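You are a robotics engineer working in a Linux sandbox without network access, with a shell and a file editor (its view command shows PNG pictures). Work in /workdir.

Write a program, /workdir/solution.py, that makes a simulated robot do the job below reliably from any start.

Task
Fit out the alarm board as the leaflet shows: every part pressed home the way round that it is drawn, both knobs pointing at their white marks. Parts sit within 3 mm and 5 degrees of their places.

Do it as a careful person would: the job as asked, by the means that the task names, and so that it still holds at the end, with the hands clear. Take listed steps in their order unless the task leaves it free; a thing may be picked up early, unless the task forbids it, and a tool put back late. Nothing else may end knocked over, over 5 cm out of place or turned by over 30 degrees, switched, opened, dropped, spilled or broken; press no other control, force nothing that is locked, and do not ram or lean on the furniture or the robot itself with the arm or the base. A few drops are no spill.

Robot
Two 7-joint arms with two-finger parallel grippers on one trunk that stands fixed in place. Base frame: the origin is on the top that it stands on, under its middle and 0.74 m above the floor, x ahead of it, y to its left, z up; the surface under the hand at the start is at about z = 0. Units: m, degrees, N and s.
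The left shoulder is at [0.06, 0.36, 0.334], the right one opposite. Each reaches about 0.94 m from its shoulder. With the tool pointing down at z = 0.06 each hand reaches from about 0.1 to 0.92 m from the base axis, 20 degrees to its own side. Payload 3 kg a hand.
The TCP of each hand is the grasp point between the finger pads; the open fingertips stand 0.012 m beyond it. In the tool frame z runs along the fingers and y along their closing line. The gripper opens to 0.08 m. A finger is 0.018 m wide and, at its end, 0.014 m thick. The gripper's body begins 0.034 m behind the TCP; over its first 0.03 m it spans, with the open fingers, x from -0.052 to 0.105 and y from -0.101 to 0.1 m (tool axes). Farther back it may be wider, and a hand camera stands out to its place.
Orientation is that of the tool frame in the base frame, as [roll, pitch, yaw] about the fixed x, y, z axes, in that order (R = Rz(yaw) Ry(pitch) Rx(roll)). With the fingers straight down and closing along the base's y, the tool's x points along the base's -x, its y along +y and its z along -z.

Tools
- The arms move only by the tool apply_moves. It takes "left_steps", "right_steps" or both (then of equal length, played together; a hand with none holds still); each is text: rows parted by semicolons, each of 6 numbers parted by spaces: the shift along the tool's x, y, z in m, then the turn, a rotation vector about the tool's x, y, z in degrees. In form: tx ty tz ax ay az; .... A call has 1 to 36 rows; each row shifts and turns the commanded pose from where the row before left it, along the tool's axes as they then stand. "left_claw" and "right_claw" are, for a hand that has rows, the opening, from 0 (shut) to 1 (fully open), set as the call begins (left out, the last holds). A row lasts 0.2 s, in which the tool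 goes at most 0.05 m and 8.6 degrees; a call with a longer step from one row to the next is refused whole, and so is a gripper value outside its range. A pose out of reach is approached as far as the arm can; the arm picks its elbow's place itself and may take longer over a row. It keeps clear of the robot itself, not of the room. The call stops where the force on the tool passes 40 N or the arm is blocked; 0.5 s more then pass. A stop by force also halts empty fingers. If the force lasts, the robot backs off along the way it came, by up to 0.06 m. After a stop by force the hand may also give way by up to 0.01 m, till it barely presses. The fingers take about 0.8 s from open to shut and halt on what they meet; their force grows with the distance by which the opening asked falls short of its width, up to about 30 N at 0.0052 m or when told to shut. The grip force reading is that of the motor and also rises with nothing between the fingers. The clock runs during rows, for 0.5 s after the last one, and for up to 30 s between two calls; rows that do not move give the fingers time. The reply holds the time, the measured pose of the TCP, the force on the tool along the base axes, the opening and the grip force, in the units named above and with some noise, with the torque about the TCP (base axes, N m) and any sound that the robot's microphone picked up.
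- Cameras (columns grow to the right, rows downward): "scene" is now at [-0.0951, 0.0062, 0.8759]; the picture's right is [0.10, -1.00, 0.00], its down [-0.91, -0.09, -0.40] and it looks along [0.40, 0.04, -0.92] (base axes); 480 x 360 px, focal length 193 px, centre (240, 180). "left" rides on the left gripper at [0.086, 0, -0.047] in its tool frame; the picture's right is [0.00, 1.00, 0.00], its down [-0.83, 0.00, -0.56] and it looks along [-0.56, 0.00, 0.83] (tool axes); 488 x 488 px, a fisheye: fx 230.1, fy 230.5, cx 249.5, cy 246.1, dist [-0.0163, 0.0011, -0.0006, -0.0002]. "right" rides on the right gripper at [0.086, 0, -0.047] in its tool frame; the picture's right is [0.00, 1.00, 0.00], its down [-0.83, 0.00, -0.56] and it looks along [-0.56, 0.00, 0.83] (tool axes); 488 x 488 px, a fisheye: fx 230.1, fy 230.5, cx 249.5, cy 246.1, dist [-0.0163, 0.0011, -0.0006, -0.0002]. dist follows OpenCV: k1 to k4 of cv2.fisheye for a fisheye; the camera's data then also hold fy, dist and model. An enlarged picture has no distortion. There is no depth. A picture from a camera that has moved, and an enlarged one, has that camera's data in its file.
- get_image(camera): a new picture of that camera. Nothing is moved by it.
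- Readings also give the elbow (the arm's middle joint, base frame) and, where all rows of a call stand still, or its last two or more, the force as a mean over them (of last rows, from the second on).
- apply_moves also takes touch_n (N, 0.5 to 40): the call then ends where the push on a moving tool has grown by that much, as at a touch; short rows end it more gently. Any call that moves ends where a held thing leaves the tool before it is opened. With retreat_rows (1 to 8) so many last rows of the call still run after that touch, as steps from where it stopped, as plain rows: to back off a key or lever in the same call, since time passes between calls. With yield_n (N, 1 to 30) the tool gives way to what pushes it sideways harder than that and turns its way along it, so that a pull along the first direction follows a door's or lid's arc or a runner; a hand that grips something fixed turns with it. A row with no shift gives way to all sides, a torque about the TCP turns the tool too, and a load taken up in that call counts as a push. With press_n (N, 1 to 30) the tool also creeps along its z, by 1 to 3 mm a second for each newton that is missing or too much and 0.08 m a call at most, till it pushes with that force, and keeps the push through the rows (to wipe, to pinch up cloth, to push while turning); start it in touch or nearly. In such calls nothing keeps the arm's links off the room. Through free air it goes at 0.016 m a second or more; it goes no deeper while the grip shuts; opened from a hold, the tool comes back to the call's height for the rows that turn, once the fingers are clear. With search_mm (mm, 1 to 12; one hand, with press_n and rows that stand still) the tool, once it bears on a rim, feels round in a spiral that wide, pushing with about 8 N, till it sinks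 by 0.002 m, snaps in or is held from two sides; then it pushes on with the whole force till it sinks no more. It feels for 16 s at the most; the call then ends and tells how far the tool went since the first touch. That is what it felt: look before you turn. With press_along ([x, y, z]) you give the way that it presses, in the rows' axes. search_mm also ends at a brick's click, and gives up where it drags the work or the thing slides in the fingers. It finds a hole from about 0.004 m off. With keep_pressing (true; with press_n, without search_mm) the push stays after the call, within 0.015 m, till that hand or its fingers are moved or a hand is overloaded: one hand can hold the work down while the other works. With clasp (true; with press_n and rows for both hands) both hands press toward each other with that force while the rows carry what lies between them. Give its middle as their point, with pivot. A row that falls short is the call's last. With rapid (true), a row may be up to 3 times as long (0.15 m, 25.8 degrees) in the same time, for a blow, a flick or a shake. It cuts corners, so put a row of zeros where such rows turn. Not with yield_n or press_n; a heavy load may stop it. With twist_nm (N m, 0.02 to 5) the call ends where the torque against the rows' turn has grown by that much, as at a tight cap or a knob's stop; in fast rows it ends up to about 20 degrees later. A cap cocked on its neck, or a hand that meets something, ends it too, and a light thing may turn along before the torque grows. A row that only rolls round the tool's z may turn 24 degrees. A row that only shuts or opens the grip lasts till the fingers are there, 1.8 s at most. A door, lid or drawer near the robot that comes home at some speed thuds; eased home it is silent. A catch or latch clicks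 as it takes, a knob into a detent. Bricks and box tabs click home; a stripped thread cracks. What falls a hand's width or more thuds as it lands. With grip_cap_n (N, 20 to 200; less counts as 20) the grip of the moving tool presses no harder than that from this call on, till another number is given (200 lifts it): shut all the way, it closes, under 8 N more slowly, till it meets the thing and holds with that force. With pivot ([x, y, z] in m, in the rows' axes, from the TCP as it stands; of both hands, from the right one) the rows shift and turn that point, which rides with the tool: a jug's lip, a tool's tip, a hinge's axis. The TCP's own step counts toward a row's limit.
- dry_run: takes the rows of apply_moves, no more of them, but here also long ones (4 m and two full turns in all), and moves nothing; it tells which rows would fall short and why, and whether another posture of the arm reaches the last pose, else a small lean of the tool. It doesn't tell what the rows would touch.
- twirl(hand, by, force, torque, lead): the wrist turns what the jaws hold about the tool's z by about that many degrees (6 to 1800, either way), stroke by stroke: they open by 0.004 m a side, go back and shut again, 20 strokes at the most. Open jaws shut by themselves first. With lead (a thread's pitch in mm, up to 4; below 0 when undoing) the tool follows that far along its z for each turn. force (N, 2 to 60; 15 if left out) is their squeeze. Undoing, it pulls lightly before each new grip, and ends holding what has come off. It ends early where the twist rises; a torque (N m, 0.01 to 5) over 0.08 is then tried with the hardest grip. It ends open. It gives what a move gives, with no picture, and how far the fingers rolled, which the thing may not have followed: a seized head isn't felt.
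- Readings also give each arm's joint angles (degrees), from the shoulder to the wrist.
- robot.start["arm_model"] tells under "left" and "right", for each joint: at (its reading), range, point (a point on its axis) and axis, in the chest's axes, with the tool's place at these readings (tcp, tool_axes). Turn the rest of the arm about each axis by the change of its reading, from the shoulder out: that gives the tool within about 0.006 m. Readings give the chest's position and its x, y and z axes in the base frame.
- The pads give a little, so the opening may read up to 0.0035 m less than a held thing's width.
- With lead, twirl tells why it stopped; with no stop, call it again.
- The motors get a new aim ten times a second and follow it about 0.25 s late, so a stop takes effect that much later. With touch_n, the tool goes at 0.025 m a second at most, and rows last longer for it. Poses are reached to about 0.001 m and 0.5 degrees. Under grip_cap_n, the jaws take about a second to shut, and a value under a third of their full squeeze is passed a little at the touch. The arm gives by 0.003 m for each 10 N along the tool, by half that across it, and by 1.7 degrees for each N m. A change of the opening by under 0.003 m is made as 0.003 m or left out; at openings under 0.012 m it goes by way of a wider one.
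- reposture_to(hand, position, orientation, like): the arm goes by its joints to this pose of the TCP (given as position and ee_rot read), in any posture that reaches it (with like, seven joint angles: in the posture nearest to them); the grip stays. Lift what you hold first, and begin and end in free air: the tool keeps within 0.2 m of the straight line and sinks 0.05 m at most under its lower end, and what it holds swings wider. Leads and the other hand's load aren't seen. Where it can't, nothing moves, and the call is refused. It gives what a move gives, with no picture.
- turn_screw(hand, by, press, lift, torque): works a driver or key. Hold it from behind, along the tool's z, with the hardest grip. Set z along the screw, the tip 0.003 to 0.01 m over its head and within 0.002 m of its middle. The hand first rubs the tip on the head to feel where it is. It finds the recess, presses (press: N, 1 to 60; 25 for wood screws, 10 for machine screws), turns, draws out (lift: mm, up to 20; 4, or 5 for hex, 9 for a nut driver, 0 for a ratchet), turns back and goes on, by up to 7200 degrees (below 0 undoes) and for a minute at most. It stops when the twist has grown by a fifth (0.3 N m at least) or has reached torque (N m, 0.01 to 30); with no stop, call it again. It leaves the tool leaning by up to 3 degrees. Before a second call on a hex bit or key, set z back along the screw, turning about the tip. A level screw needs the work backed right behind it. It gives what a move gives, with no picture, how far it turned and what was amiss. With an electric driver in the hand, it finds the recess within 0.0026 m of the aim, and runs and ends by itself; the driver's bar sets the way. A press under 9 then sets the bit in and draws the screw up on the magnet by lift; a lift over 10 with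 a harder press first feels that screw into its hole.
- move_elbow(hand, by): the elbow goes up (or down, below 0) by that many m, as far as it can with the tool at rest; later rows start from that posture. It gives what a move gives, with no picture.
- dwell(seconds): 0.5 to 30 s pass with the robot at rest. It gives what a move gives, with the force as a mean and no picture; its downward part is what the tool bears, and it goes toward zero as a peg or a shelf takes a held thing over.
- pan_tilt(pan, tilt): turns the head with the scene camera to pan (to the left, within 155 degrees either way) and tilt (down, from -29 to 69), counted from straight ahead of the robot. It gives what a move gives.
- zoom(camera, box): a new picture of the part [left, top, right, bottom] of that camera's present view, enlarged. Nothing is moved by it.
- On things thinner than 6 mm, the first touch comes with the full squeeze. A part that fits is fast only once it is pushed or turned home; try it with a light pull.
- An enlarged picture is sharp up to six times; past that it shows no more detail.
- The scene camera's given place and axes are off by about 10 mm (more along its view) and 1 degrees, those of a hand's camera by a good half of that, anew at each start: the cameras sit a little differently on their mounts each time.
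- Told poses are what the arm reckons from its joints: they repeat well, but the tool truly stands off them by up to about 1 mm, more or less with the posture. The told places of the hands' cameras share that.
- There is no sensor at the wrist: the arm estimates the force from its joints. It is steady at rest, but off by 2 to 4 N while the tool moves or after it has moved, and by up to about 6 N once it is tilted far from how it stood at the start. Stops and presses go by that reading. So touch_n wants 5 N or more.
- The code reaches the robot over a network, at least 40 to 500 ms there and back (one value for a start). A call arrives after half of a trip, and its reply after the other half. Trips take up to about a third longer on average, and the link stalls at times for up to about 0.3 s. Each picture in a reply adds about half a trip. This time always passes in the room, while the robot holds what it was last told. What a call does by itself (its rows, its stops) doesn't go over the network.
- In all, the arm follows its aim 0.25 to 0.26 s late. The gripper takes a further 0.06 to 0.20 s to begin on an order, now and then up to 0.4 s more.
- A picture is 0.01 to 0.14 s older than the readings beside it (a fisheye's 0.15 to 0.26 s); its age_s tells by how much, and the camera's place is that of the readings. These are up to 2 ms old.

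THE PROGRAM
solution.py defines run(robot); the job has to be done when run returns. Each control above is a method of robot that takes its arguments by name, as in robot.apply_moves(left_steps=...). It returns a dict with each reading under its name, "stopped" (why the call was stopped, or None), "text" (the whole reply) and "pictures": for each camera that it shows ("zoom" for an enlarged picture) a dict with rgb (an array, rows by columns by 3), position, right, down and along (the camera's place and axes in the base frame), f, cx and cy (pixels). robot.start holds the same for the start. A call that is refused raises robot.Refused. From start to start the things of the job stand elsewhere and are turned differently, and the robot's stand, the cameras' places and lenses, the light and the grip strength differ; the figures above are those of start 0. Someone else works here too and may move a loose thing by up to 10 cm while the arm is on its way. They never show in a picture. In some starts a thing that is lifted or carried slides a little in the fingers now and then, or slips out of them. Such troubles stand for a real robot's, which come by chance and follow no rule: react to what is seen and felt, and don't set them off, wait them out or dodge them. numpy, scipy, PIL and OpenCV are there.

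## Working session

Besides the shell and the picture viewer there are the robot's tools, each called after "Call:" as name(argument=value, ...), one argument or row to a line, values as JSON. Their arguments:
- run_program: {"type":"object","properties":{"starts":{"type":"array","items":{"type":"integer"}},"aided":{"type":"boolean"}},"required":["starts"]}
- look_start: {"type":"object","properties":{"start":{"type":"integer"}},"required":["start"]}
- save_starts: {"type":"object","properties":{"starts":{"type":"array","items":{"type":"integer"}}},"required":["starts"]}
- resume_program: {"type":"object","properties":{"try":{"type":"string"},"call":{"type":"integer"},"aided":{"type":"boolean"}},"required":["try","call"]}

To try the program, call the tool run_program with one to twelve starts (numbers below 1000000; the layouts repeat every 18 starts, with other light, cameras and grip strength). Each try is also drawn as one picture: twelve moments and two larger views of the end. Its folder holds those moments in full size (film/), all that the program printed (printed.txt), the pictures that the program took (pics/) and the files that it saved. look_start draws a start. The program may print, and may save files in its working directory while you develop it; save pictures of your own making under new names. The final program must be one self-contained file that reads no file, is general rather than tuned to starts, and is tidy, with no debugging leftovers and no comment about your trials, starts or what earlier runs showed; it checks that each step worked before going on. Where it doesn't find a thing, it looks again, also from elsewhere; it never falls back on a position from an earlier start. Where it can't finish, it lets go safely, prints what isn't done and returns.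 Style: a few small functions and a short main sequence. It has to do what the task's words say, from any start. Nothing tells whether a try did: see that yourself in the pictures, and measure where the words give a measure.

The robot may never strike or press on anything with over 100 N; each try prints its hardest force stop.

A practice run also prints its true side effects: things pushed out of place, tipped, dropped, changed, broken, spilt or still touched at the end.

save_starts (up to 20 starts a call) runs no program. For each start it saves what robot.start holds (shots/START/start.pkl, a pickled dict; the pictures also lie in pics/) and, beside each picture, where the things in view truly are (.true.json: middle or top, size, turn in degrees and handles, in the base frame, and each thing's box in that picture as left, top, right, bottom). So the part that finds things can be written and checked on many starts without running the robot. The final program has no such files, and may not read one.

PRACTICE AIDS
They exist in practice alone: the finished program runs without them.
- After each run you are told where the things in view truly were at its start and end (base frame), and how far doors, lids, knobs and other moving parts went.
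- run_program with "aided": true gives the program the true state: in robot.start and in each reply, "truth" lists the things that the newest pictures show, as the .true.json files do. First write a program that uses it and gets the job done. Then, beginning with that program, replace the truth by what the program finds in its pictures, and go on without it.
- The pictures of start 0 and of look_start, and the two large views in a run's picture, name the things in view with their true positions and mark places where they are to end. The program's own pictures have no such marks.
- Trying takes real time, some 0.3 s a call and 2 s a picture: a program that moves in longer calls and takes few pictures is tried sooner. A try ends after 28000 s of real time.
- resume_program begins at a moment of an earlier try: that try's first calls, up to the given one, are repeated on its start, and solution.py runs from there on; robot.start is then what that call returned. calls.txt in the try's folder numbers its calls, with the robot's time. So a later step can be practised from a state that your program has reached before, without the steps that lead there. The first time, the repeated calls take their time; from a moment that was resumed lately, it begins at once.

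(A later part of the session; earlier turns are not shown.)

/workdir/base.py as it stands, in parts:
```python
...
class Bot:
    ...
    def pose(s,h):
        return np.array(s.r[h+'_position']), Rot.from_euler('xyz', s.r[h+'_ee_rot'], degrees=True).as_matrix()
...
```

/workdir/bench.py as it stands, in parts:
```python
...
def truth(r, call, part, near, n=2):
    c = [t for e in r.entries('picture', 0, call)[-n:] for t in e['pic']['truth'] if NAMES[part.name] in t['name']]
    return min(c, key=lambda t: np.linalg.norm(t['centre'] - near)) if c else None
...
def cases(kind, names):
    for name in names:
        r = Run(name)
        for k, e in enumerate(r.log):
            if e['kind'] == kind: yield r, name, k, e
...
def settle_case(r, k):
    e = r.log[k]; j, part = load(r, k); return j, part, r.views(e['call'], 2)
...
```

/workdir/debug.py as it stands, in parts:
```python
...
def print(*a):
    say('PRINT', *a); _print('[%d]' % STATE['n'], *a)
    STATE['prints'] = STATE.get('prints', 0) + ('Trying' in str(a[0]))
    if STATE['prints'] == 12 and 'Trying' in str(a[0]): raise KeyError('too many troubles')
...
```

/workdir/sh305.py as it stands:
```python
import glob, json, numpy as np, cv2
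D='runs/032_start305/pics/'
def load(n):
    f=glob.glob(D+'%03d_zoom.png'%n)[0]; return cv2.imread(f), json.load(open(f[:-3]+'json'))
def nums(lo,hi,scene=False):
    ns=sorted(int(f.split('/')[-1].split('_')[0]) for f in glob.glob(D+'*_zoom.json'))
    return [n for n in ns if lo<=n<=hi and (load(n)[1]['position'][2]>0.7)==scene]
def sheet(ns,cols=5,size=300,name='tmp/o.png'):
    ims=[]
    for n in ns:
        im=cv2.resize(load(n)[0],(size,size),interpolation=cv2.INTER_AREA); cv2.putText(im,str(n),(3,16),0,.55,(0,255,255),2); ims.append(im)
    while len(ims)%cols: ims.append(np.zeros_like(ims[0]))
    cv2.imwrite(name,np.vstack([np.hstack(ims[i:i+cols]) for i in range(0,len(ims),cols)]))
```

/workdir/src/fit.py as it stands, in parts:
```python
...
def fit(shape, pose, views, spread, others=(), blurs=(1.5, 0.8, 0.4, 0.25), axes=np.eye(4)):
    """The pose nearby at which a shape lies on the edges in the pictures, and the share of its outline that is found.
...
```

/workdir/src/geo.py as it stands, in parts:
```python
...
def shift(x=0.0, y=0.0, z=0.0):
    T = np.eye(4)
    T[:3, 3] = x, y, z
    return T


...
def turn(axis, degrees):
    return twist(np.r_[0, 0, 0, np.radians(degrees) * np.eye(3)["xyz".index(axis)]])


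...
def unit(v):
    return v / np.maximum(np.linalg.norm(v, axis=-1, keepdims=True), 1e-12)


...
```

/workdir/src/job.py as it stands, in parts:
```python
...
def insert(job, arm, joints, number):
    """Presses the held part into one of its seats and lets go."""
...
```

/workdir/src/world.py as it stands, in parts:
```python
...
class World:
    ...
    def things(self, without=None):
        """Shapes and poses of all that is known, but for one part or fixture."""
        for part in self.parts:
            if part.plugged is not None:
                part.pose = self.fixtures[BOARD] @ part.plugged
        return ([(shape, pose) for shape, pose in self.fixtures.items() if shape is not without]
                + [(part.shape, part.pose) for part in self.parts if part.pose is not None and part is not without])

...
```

View /workdir/tmp/o.png

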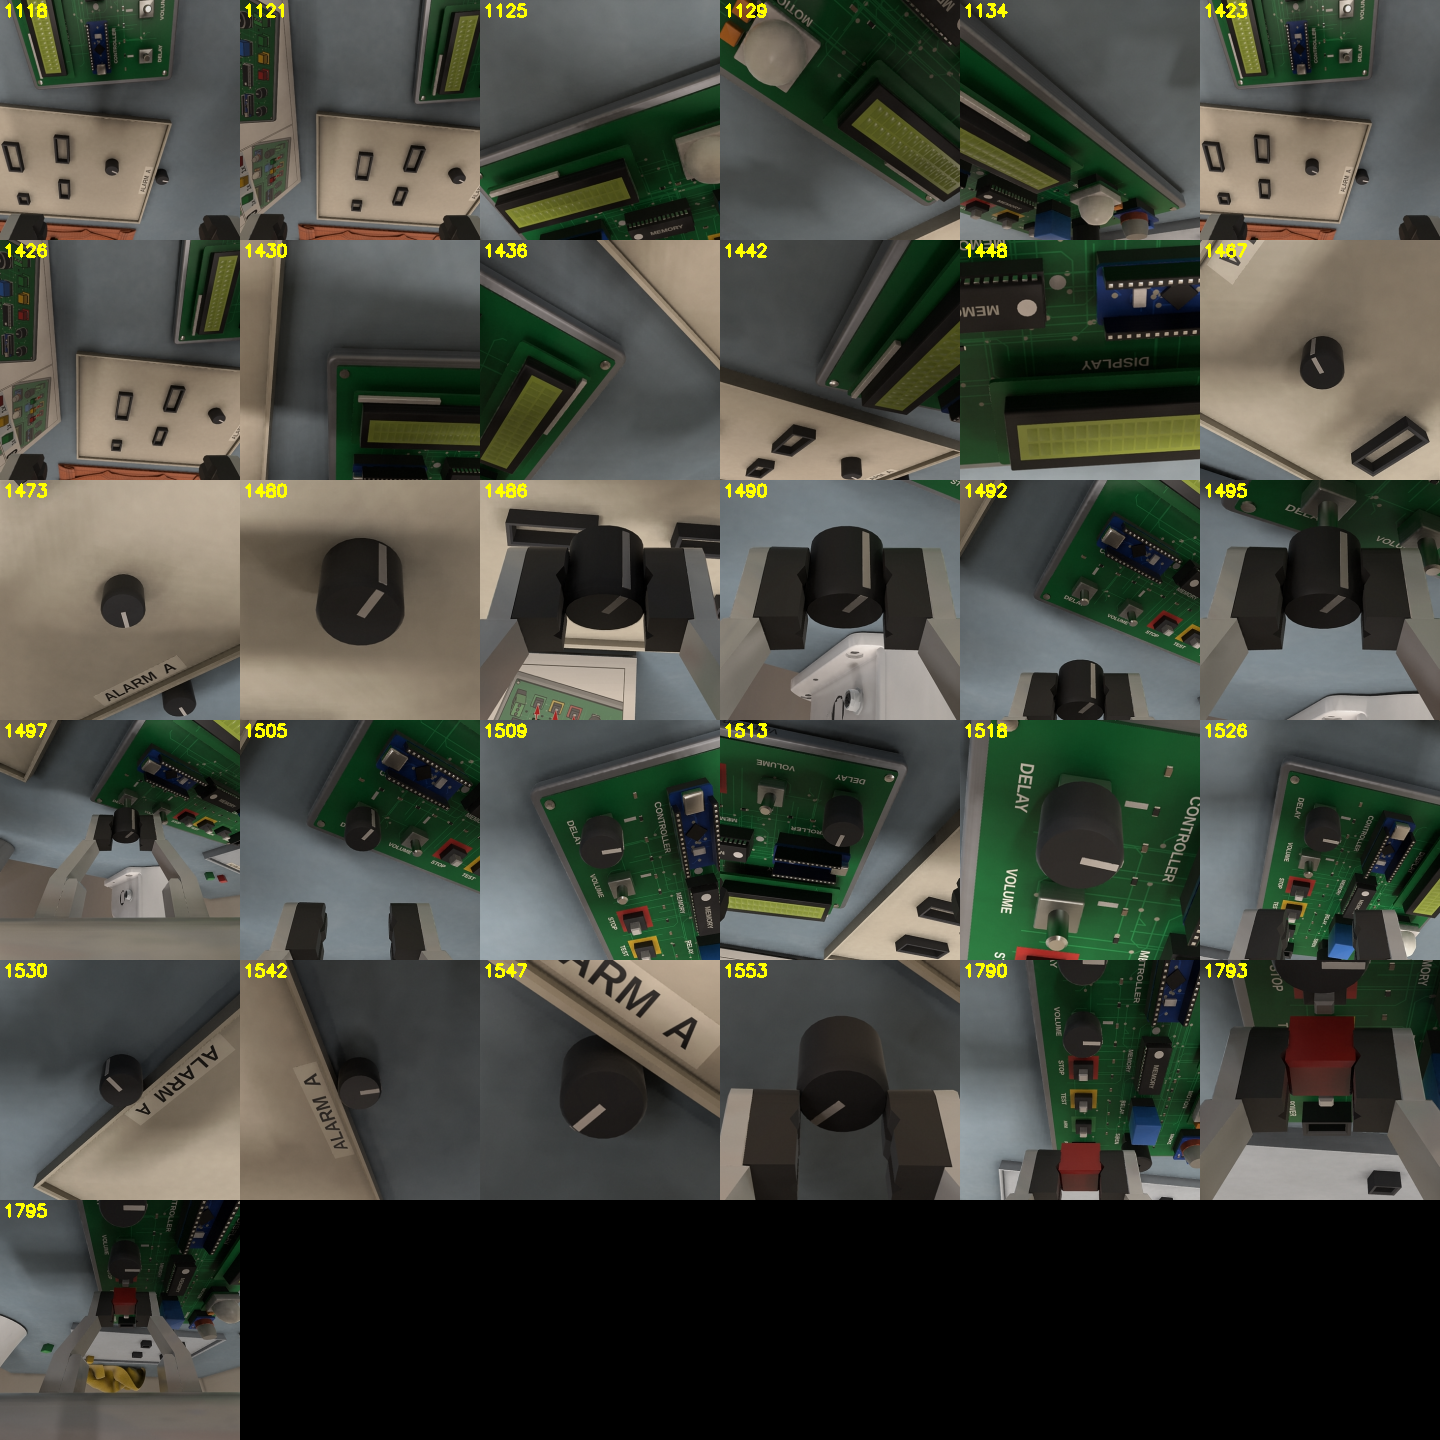

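```bash
cd /workdir && python3 - <<'E'
import sys; sys.path.insert(0,'.')
from sh305 import *
out=[]
for n in sorted(nums(1795,4000)+nums(1795,4000,True)):
    j=load(n)[1]; p=np.array(j['position']); a=np.array(j['along'])
    if p[2]>0.7:
        if not out or out[-1]!='S': out.append('S')
        continue
    s=p+a*(0.015-p[2])/a[2]
    out.append('%d[%d,%d,h%d]'%(n,s[0]*1e3,s[1]*1e3,p[2]*1e3))
print(' '.join(out))
E
```

```text
1795[272,-132,h93] 1804[277,-160,h133] 1814[48,-466,h102] 1819[222,-498,h139] 1823[195,-490,h166] 1829[195,-490,h165] 1832[261,-376,h166] 1849[233,-456,h133] 1854[319,-396,h132] 1859[312,-394,h110] 1865[312,-393,h111] 1869[285,-200,h126] 1871[285,-200,h126] 1874[277,-163,h83] 1876[277,-163,h83] 1885[284,-198,h123] 1891[398,292,h127] 1902[385,292,h127] 1906[391,300,h96] 1910[380,290,h137] 1916[370,288,h137] 1920[319,7,h148] 1925[319,67,h149] 1930[285,124,h149] 1935[245,4,h148] 1940[245,64,h149] 1946[394,-87,h144] 1955[512,-439,h142] 1960[415,-506,h146] 1965[359,-503,h141] 1970[516,-498,h135] 1976[299,-498,h138] 1981[380,-363,h137] 1988[311,10,h136] 1993[311,69,h135] 1998[312,129,h134] 2003[311,10,h134] 2008[311,70,h134] 2013[311,129,h133] S 2037[247,9,h138] 2042[257,21,h115] 2053[245,2,h134] 2059[244,3,h133] 2063[294,-252,h143] 2065[294,-252,h143] 2068[267,-258,h100] 2070[267,-258,h100] 2080[295,-251,h142] 2087[372,281,h224] 2092[305,-162,h193] 2097[345,-149,h192] 2102[439,146,h224] 2106[269,168,h225] 2113[452,475,h224] 2117[149,384,h225] 2122[612,320,h225] 2125[749,94,h225] 2129[612,484,h225] 2138[187,146,h183] 2142[453,0,h224] 2146[279,13,h224] 2155[17,300,h281] 2160[108,-6,h225] 2164[444,-172,h225] 2167[290,-170,h224] 2170[252,-93,h143] 2174[263,-69,h142] 2179[230,-80,h142] S 2201[382,301,h225] 2206[305,-161,h192] 2215[345,-148,h193] 2220[433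,147,h225] 2224[269,168,h225] 2231[452,474,h224] 2235[150,385,h225] 2240[613,320,h225] 2243[748,94,h225] 2247[612,485,h225] 2256[187,147,h183] 2260[438,13,h224] 2264[373,-129,h142] 2269[406,-127,h142] 2278[387,-162,h111] S 2299[382,301,h224] 2304[304,-161,h193] 2313[345,-148,h193] 2318[434,148,h224] 2322[269,168,h224] 2329[452,474,h225] 2333[150,385,h225] 2338[613,320,h225] 2341[746,95,h225] 2345[612,485,h225] 2354[187,146,h183] 2358[437,14,h224] 2363[333,-76,h137] 2368[322,-53,h137] 2372[308,-77,h105] S 2392[382,302,h224] 2397[305,-161,h192] 2406[345,-148,h194] 2411[433,148,h225] 2416[269,168,h225] 2423[452,474,h224] 2427[148,384,h225] 2432[614,320,h225] 2435[747,95,h225] 2439[611,485,h224] 2448[187,146,h183] 2452[438,14,h224] 2456[370,-110,h140] 2459[373,-134,h109] 2464[391,-98,h140] S 2483[382,301,h225] 2488[304,-161,h192] 2497[345,-149,h193] 2502[434,148,h225] 2506[269,168,h224] 2513[452,474,h224] 2517[150,385,h225] 2522[614,320,h225] 2525[747,94,h225] 2529[613,485,h225] 2538[187,146,h182] 2542[438,13,h224] 2547[332,-76,h137] 2553[316,-54,h137] 2557[307,-77,h106] S 2577[382,301,h224] 2582[305,-161,h193] 2591[345,-149,h193] 2596[433,148,h225] 2600[268,167,h225] 2607[452,474,h225] 2611[148,383,h225] 2616[613,320,h224] 2619[749,94,h225] 2623[612,486,h225] 2632[188,147,h183] 2636[439,14,h224] 2640[374,-127,h141] 2645[404,-124,h140] 2650[377,-152,h109] S 2669[381,301,h224] 2674[304,-160,h192] 2684[344,-148,h192] 2689[434,148,h224] 2693[270,167,h225] 2700[452,475,h225] 2704[149,384,h225] 2709[613,320,h224] 2712[709,40,h224] 2716[612,486,h225] 2725[187,146,h183] 2729[440,14,h224] 2733[370,-105,h139] 2736[373,-129,h108] 2741[399,-103,h140] S 2760[381,301,h224] 2765[305,-160,h193] 2774[344,-149,h193] 2779[433,148,h225] 2783[270,167,h224] 2790[452,474,h225] 2794[147,384,h225]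 2799[614,320,h225] 2802[748,95,h224] 2806[613,485,h224] 2815[188,146,h183] 2819[439,12,h225] 2822[284,12,h224] 2825[261,-73,h138] 2836[246,-93,h139] 2841[246,-58,h107] S 2862[381,300,h224] 2867[305,-161,h193] 2876[345,-148,h193] 2881[434,148,h225] 2885[270,167,h225] 2892[452,475,h225] 2896[149,384,h225] 2901[612,320,h225] 2904[748,95,h224] 2908[613,484,h224] 2917[188,146,h183] 2921[438,14,h224] 2924[284,13,h225] 2933[17,299,h281] 2938[108,-2,h224] 2942[445,-171,h225] 2945[359,-61,h127] 2949[348,-57,h127] 2954[359,-51,h127] S 2974[382,301,h224] 2980[304,-161,h193] 2989[346,-149,h193] 2994[433,148,h225] 2998[269,168,h225] 3005[452,475,h225] 3009[150,385,h225] 3014[614,320,h224] 3017[748,94,h225] 3021[613,484,h225] 3030[188,147,h183] 3034[438,14,h224] 3037[284,12,h224] 3046[17,301,h281] 3051[108,-2,h225] 3055[444,-171,h224] 3058[289,-168,h225] 3062[187,-144,h184] 3067[281,-177,h141] 3072[250,-180,h140] 3076[273,-154,h109] S 3096[381,302,h224] 3101[305,-161,h193] 3110[344,-148,h193] 3115[433,149,h225] 3119[268,168,h225] 3126[451,475,h224] 3130[149,385,h224] 3136[612,320,h224] 3139[746,95,h225] 3143[612,484,h225] 3152[188,146,h183] 3156[438,14,h225] 3159[284,13,h224] 3168[18,301,h281] 3173[107,-2,h225] 3177[443,-171,h224] 3180[289,-168,h225] 3183[274,-85,h140] 3188[255,-60,h141] 3194[236,-85,h144] S 3215[381,301,h224] 3220[304,-160,h193] 3229[344,-148,h193] 3234[433,148,h225] 3238[268,168,h224] 3245[451,474,h225] 3249[148,385,h225] 3254[613,320,h225] 3257[749,94,h225] 3261[612,485,h225] 3270[188,146,h183] 3274[438,14,h225] 3277[285,13,h224] 3286[17,299,h280] 3291[107,-2,h224] 3295[443,-171,h225] 3298[288,-168,h225] 3302[187,-144,h184] 3308[276,-147,h140] 3313[245,-149,h140] 3317[257,-122,h109] S
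```

```bash
cd /workdir && python3 - <<'E'
import sys; sys.path.insert(0,'.')
from sh305 import *
sheet([1885,1891,1902,1906,1910,1916,1920,1925,1946,2037,2042,2053,2059,2063,2068,2080],4,340)
E
```

```text
(no output)
```

View /workdir/tmp/o.png

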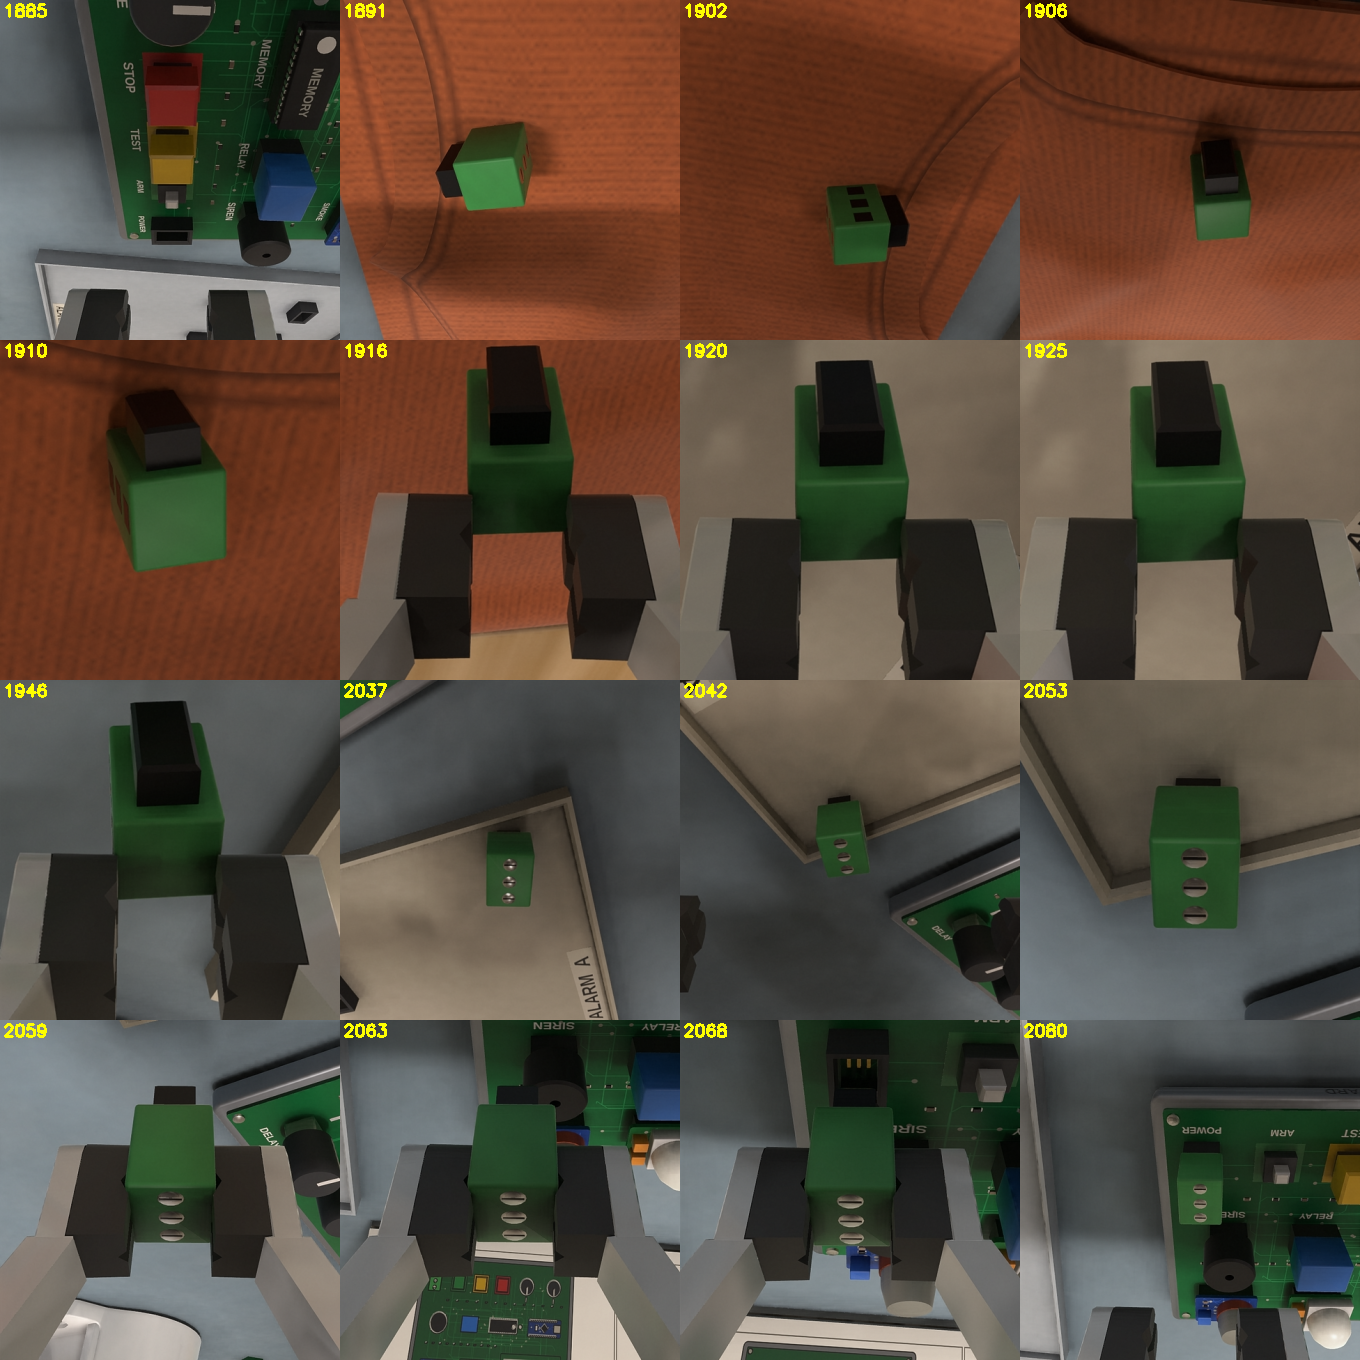

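```bash
cd /workdir
cp -r src old/src_032; cat exp8.py exp9.py; cat ed.py; ls runs/*/log.pkl | wc -l; ls runs/*/log.pkl | tr '\n' ' '; sed -n 1,60p bench.py
```

```text
# ---- experiment: let each part fall on the board once, and prefer the pinch afterwards
RNG = []; DROPPED = {}
_insert = insert
def insert(job, arm, joints, number):
    part, w = arm.part, job.world
    if not RNG: RNG.append(np.random.default_rng(int(abs(job.robot.start['left_position'][0]) * 1e6) + int(abs(w.fixtures[BOARD][0, 3]) * 1e5)))
    rng = RNG[0]
    if id(part) not in DROPPED and rng.random() < 0.62:
        ter = w.terrain(); home = w.seats(part)[number] @ inverse(arm.held)
        for _ in range(30):
            xy = apply(w.fixtures[BOARD], [rng.uniform(-.085, .085), rng.uniform(-.04, .04), 0])
            turned = turn('z', rng.uniform(-40, 40)); tool = shift(*xy[:2], 0.05 + rng.uniform(0, .015)) @ turned @ frame(w.seats(part)[number][:3, :3]) @ inverse(arm.held)
            c, q = arm.reach(tool, ter)
            if c < 2.5 and ter.crowding(tool[None], arm.width, np.zeros(1))[0] < np.inf:
                arm.travel(q, ter); arm.grip(arm.width + 0.012); DROPPED[id(part)] = rng.random() < 0.6
                say('DROPPED', part.name, apply(inverse(w.fixtures[BOARD]), xy) * 1e3); STATE['prints'] = 0
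                check_hold_lost = arm.pose[:3, 3].copy(); part.lost_at, arm.part = check_hold_lost, None
                raise Trouble('let fall on purpose')
    DROPPED.setdefault(id(part), False)
    return _insert(job, arm, joints, number)
_cg = choose_grasp
def choose_grasp(job, part):
    if DROPPED.get(id(part)) and part.plugged is None:
        DROPPED[id(part)] = False; say('FORCED no grasp'); return None
    return _cg(job, part)
# ---- experiment: first turn parts upside down
import types
FLIP = {'on': False}; FLIPPED = {}
_rests = rests
def rests(shape, frames, width, costs, drop=0.0):
    if not FLIP['on']: return _rests(shape, frames, width, costs, drop)
    F = turn('x', 180); other = types.SimpleNamespace(centre=apply(F, shape.centre), corners=apply(F, shape.corners))
    return _rests(other, F @ frames, width, costs, drop)
_seatings = seatings
def seatings(*a):
    tools, costs = _seatings(*a); return tools, costs + (np.inf if FLIP['on'] else 0)
_adv2 = advance
def advance(job, part):
    wanted = ('memory', 'control', 'display', 'smoke', 'motion', 'siren')
    while part.name.startswith(wanted) and FLIPPED.get(id(part), 0) < 4 and part.pose is not None and part.plugged is None:
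        FLIPPED[id(part)] = FLIPPED.get(id(part), 0) + 1; examine(job, part)
        if part.pose[2, 2] < -0.45: FLIPPED[id(part)] = 9; say('UPSIDE DOWN', part.name); job.setbacks = []; break
        FLIP['on'] = True
        try: say('FLIPPING', part.name); fetch(job, part)
        finally: FLIP['on'] = False
        job.setbacks = job.setbacks[-1:]
    return _adv2(job, part)
def sub(path, old, new, count=1):
    s=open(path).read(); assert old in s, (path, old); open(path,'w').write(s.replace(old,new,count))
def between(path, start, end, new):
    s=open(path).read(); a=s.index(start); b=s.index(end,a) if end else len(s); open(path,'w').write(s[:a]+new+s[b:])
101
runs/004_start0/log.pkl runs/005_start0/log.pkl runs/007_start0/log.pkl runs/008_start1/log.pkl runs/009_start11/log.pkl runs/009_start12/log.pkl runs/009_start15/log.pkl runs/009_start16/log.pkl runs/009_start17/log.pkl runs/009_start2/log.pkl runs/009_start3/log.pkl runs/009_start6/log.pkl runs/009_start8/log.pkl runs/009_start9/log.pkl runs/010_start0/log.pkl runs/011_start0/log.pkl runs/012_start0/log.pkl runs/013_start0/log.pkl runs/014_start0/log.pkl runs/015_start1/log.pkl runs/015_start2/log.pkl runs/018_start12/log.pkl runs/019_start12/log.pkl runs/020_start1/log.pkl runs/020_start12/log.pkl runs/020_start17/log.pkl runs/020_start2/log.pkl runs/021_start3/log.pkl runs/021_start4/log.pkl runs/021_start5/log.pkl runs/021_start6/log.pkl runs/021_start7/log.pkl runs/021_start8/log.pkl runs/023_start10/log.pkl runs/023_start11/log.pkl runs/023_start12/log.pkl runs/023_start7/log.pkl runs/023_start8/log.pkl runs/023_start9/log.pkl runs/024_start0/log.pkl runs/024_start13/log.pkl runs/024_start14/log.pkl runs/024_start15/log.pkl runs/024_start17/log.pkl runs/024_start19/log.pkl runs/024_start21/log.pkl runs/024_start22/log.pkl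 runs/024_start24/log.pkl runs/025_start16/log.pkl runs/025_start19/log.pkl runs/025_start20/log.pkl runs/025_start23/log.pkl runs/025_start25/log.pkl runs/025_start26/log.pkl runs/025_start27/log.pkl runs/025_start28/log.pkl runs/025_start29/log.pkl runs/025_start30/log.pkl runs/025_start31/log.pkl runs/025_start32/log.pkl runs/026_start23/log.pkl runs/026_start27/log.pkl runs/026_start33/log.pkl runs/026_start34/log.pkl runs/026_start35/log.pkl runs/026_start36/log.pkl runs/026_start37/log.pkl runs/026_start38/log.pkl runs/026_start39/log.pkl runs/026_start40/log.pkl runs/026_start41/log.pkl runs/026_start42/log.pkl runs/028_start200/log.pkl runs/028_start201/log.pkl runs/028_start202/log.pkl runs/028_start203/log.pkl runs/028_start204/log.pkl runs/028_start205/log.pkl runs/028_start206/log.pkl runs/028_start207/log.pkl runs/029_start208/log.pkl runs/029_start209/log.pkl runs/029_start210/log.pkl runs/029_start211/log.pkl runs/029_start212/log.pkl runs/029_start213/log.pkl runs/029_start214/log.pkl runs/029_start215/log.pkl runs/030_start216/log.pkl runs/030_start217/log.pkl runs/030_start218/log.pkl runs/030_start219/log.pkl runs/030_start220/log.pkl runs/030_start221/log.pkl runs/030_start230/log.pkl runs/030_start233/log.pkl runs/031_start240/log.pkl runs/031_start241/log.pkl runs/031_start242/log.pkl runs/031_start243/log.pkl runs/031_start244/log.pkl """python3 bench.py settle|hold [run prefixes]"""
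import sys, os, time
from rp import *
import job as J
np.set_printoptions(precision=1, suppress=True, linewidth=200)
NAMES = {'memory chip': 'memory', 'controller': 'controller', 'relay': 'relay', 'siren': 'siren', 'display': 'display', 'smoke sensor': 'smoke', 'motion sensor': 'motion', 'terminal block': 'terminal', 'knob': 'knob', 'red key': 'red key', 'yellow key': 'yellow key', 'green key': 'green key'}
def truth(r, call, part, near, n=2):
    c = [t for e in r.entries('picture', 0, call)[-n:] for t in e['pic']['truth'] if NAMES[part.name] in t['name']]
    return min(c, key=lambda t: np.linalg.norm(t['centre'] - near)) if c else None
def errors(part, pose, t):
    pts = apply(pose, part.shape.corners); mid = apply(pose, part.shape.centre)
    tilt = slant(pose @ DOWN); sym = 360 / SYMMETRY.get(part.name, 1)
    yaw = (np.degrees(np.arctan2(pose[1, 0], pose[0, 0])) - t['yaw'] + sym / 2) % sym - sym / 2 if t['tilt'] < 30 else 0
    return np.linalg.norm(mid - t['centre']) * 1e3, abs(tilt - t['tilt']), abs(yaw)
def cases(kind, names):
    for name in names:
        r = Run(name)
        for k, e in enumerate(r.log):
            if e['kind'] == kind: yield r, name, k, e
def load(r, k):
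    full = r.log; r.log = full[k:k + 1]
    try: return r.job(full[k]['kind'], 0)
    finally: r.log = full
def settle_case(r, k):
    e = r.log[k]; j, part = load(r, k); return j, part, r.views(e['call'], 2)
def hold_case(r, k):
    j, _ = load(r, k); arm = j.active; pe = r.log[k + 1]; v = r.view(pe)
    def pic(point, radius): arm.pose = pe['tool']; return v
    arm.picture = pic; return j, arm, pe, v
if __name__ == '__main__':
    names = sys.argv[2:] or sorted(os.path.basename(os.path.dirname(p)) for p in glob.glob('runs/*/log.pkl') if os.path.basename(os.path.dirname(p)) >= '014')
    rows = []; t0 = time.time()
    if sys.argv[1] == 'settle':
        for r, name, k, e in cases('settle', names):
            j, part, views = settle_case(r, k); was = part.middle; t = truth(r, e['call'], part, was); ok = settle(j.world, part, views)
            if t is None:
                if ok: print(name, k, e['call'], part.name, 'FOUND but no truth')
                continue
            off = np.linalg.norm(was - t['centre']) * 1e3; err = errors(part, part.pose, t); rows.append(err if ok else (np.nan,) * 3)
            if not ok and off < 25 or ok and (err[0] > 3 or err[1] > 6 or err[2] > 6 and part.name != 'siren'): print(name, k, e['call'], part.name, ok, 'off %.0f' % off, np.array(err), 'true tilt', t['tilt'], flush=True)
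    else:
        for r, name, k, e in cases('check_hold', names):
            j, arm, pe, v = hold_case(r, k); part = arm.part; before = arm.held
            try: ok = check_hold(j, arm)
            except Trouble: print(name, k, pe['call'], 'slipped'); continue
            t = truth(r, pe['call'], part, arm.pose[:3, 3], 1)
            if t is None: continue
            err = errors(part, arm.pose @ arm.held, t); e0 = errors(part, arm.pose @ before, t); rows.append(err)
            if not ok or max(err[0], e0[0]) > 2.5 or max(err[1], e0[1]) > 5 or max(err[2], e0[2]) > 5: print(name, k, pe['call'], part.name, ok, 'before', np.array(e0), 'after', np.array(err), 'true tilt', t['tilt'], flush=True)
    rows = np.array(rows); print(len(rows), 'failed', np.isnan(rows[:, 0]).sum(), 'median', np.nanmedian(rows, 0), '90%', np.nanpercentile(rows, 90, axis=0), '%.0fs' % (time.time() - t0))
```

```bash
cd /workdir && cat > t42.py <<'E'
from bench import *
names = sorted(os.path.basename(os.path.dirname(p)) for p in glob.glob('runs/*/log.pkl') if os.path.basename(os.path.dirname(p)) >= '024')
rows=[]; t0=time.time()
for r, name, k, e in cases('settle', names):
    if e['part'] != 7: continue
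    j, part, views = settle_case(r, k); t = truth(r, e['call'], part, part.middle)
    if t is None or t['tilt']>20: continue
    others=j.world.things(without=part); sh=part.shape
    g=shift(*t['centre'])@turn('z',t['yaw'])@shift(*-sh.centre)
    res=[]
    for G in (g, g@turn('z',180)):
        res.append(fit(sh,G,views,[3,3,3,10,10,10],others,(2.5,1.5,.8,.4,.3)))
    if res[0][1]<.6: continue
    for v in views:
        f=unit(v.pose[:3,3]-t['centre'])@g[:3,0]
        rows.append((f, *(fn(sh,res[0][0],[v],others)-fn(sh,res[0][0]@turn('z',180),[v],others) for fn in (evidence,crispness))))
    rows[-1]+=(res[0][1]-res[1][1],); rows[-2]+=(res[0][1]-res[1][1],)
    if time.time()-t0>150: break
rows=np.array(rows); np.set_printoptions(precision=3)
for lo in np.arange(-.8,.8,.1):
    m=(rows[:,0]>=lo)&(rows[:,0]<lo+.1)
    if m.any(): print('%.1f'%lo,m.sum(),'ev min/med',rows[m,1].min().round(3),np.median(rows[m,1]).round(3),'crisp',rows[m,2].min().round(3),np.median(rows[m,2]).round(3))
p=np.abs(rows[:,0]).reshape(-1,2).max(1); print(np.sort(p).round(2)); print(name)
E
timeout 300 python3 - < t42.py
```

```text
Traceback (most recent call last):
  File "<stdin>", line 6, in <module>
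  File "/workdir/src/world.py", line 108, in middle
    return apply(self.pose, self.shape.centre)
  File "/workdir/src/geo.py", line 52, in apply
    return np.asarray(points) @ T[:3, :3].T + T[:3, 3]
                                ~^^^^^^^^
TypeError: 'NoneType' object is not subscriptable
```

```bash
cd /workdir && sed -i 's/t = truth(r, e\[.call.\], part, part.middle)/t = truth(r, e["call"], part, np.zeros(3))/' t42.py && timeout 300 python3 - < t42.py
```

```text
-0.8 10 ev min/med 0.075 0.168 crisp 0.385 0.419
-0.7 13 ev min/med 0.084 0.136 crisp 0.386 0.416
-0.6 32 ev min/med 0.085 0.11 crisp 0.373 0.405
-0.5 43 ev min/med 0.067 0.092 crisp 0.368 0.411
-0.4 4 ev min/med 0.05 0.072 crisp 0.371 0.399
-0.3 3 ev min/med 0.025 0.034 crisp 0.145 0.31
-0.2 9 ev min/med 0.011 0.04 crisp 0.141 0.237
-0.1 2 ev min/med 0.001 0.003 crisp -0.082 -0.041
-0.0 10 ev min/med -0.005 0.0 crisp -0.0 -0.0
0.1 4 ev min/med -0.01 -0.007 crisp -0.159 -0.054
0.2 2 ev min/med -0.025 0.001 crisp 0.042 0.088
0.3 8 ev min/med 0.005 0.015 crisp 0.146 0.264
0.4 44 ev min/med -0.004 0.049 crisp 0.233 0.292
0.5 19 ev min/med -0.011 0.024 crisp -0.0 0.314
0.6 20 ev min/med 0.046 0.073 crisp 0.298 0.329
0.7 14 ev min/med 0.059 0.074 crisp 0.312 0.33
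[0.07 0.24 0.4  0.4  0.41 0.44 0.45 0.46 0.46 0.46 0.46 0.47 0.47 0.47 0.47 0.47 0.47 0.48 0.48 0.48 0.48 0.48 0.49 0.49 0.5  0.5  0.5  0.5  0.5  0.51 0.51 0.51 0.51 0.52 0.52 0.52 0.53 0.53 0.53
 0.53 0.53 0.53 0.53 0.53 0.53 0.53 0.53 0.53 0.53 0.54 0.55 0.55 0.55 0.55 0.56 0.57 0.58 0.59 0.59 0.59 0.6  0.6  0.61 0.62 0.62 0.63 0.63 0.63 0.63 0.64 0.64 0.64 0.65 0.65 0.65 0.66 0.66 0.66
 0.67 0.67 0.67 0.67 0.68 0.68 0.68 0.68 0.69 0.69 0.69 0.69 0.69 0.69 0.69 0.69 0.7  0.7  0.7  0.7  0.7  0.7  0.7  0.7  0.71 0.71 0.71 0.71 0.71 0.72 0.72 0.73 0.74 0.75 0.75 0.76 0.77 0.77 0.77
 0.78 0.86]
031_start244
```

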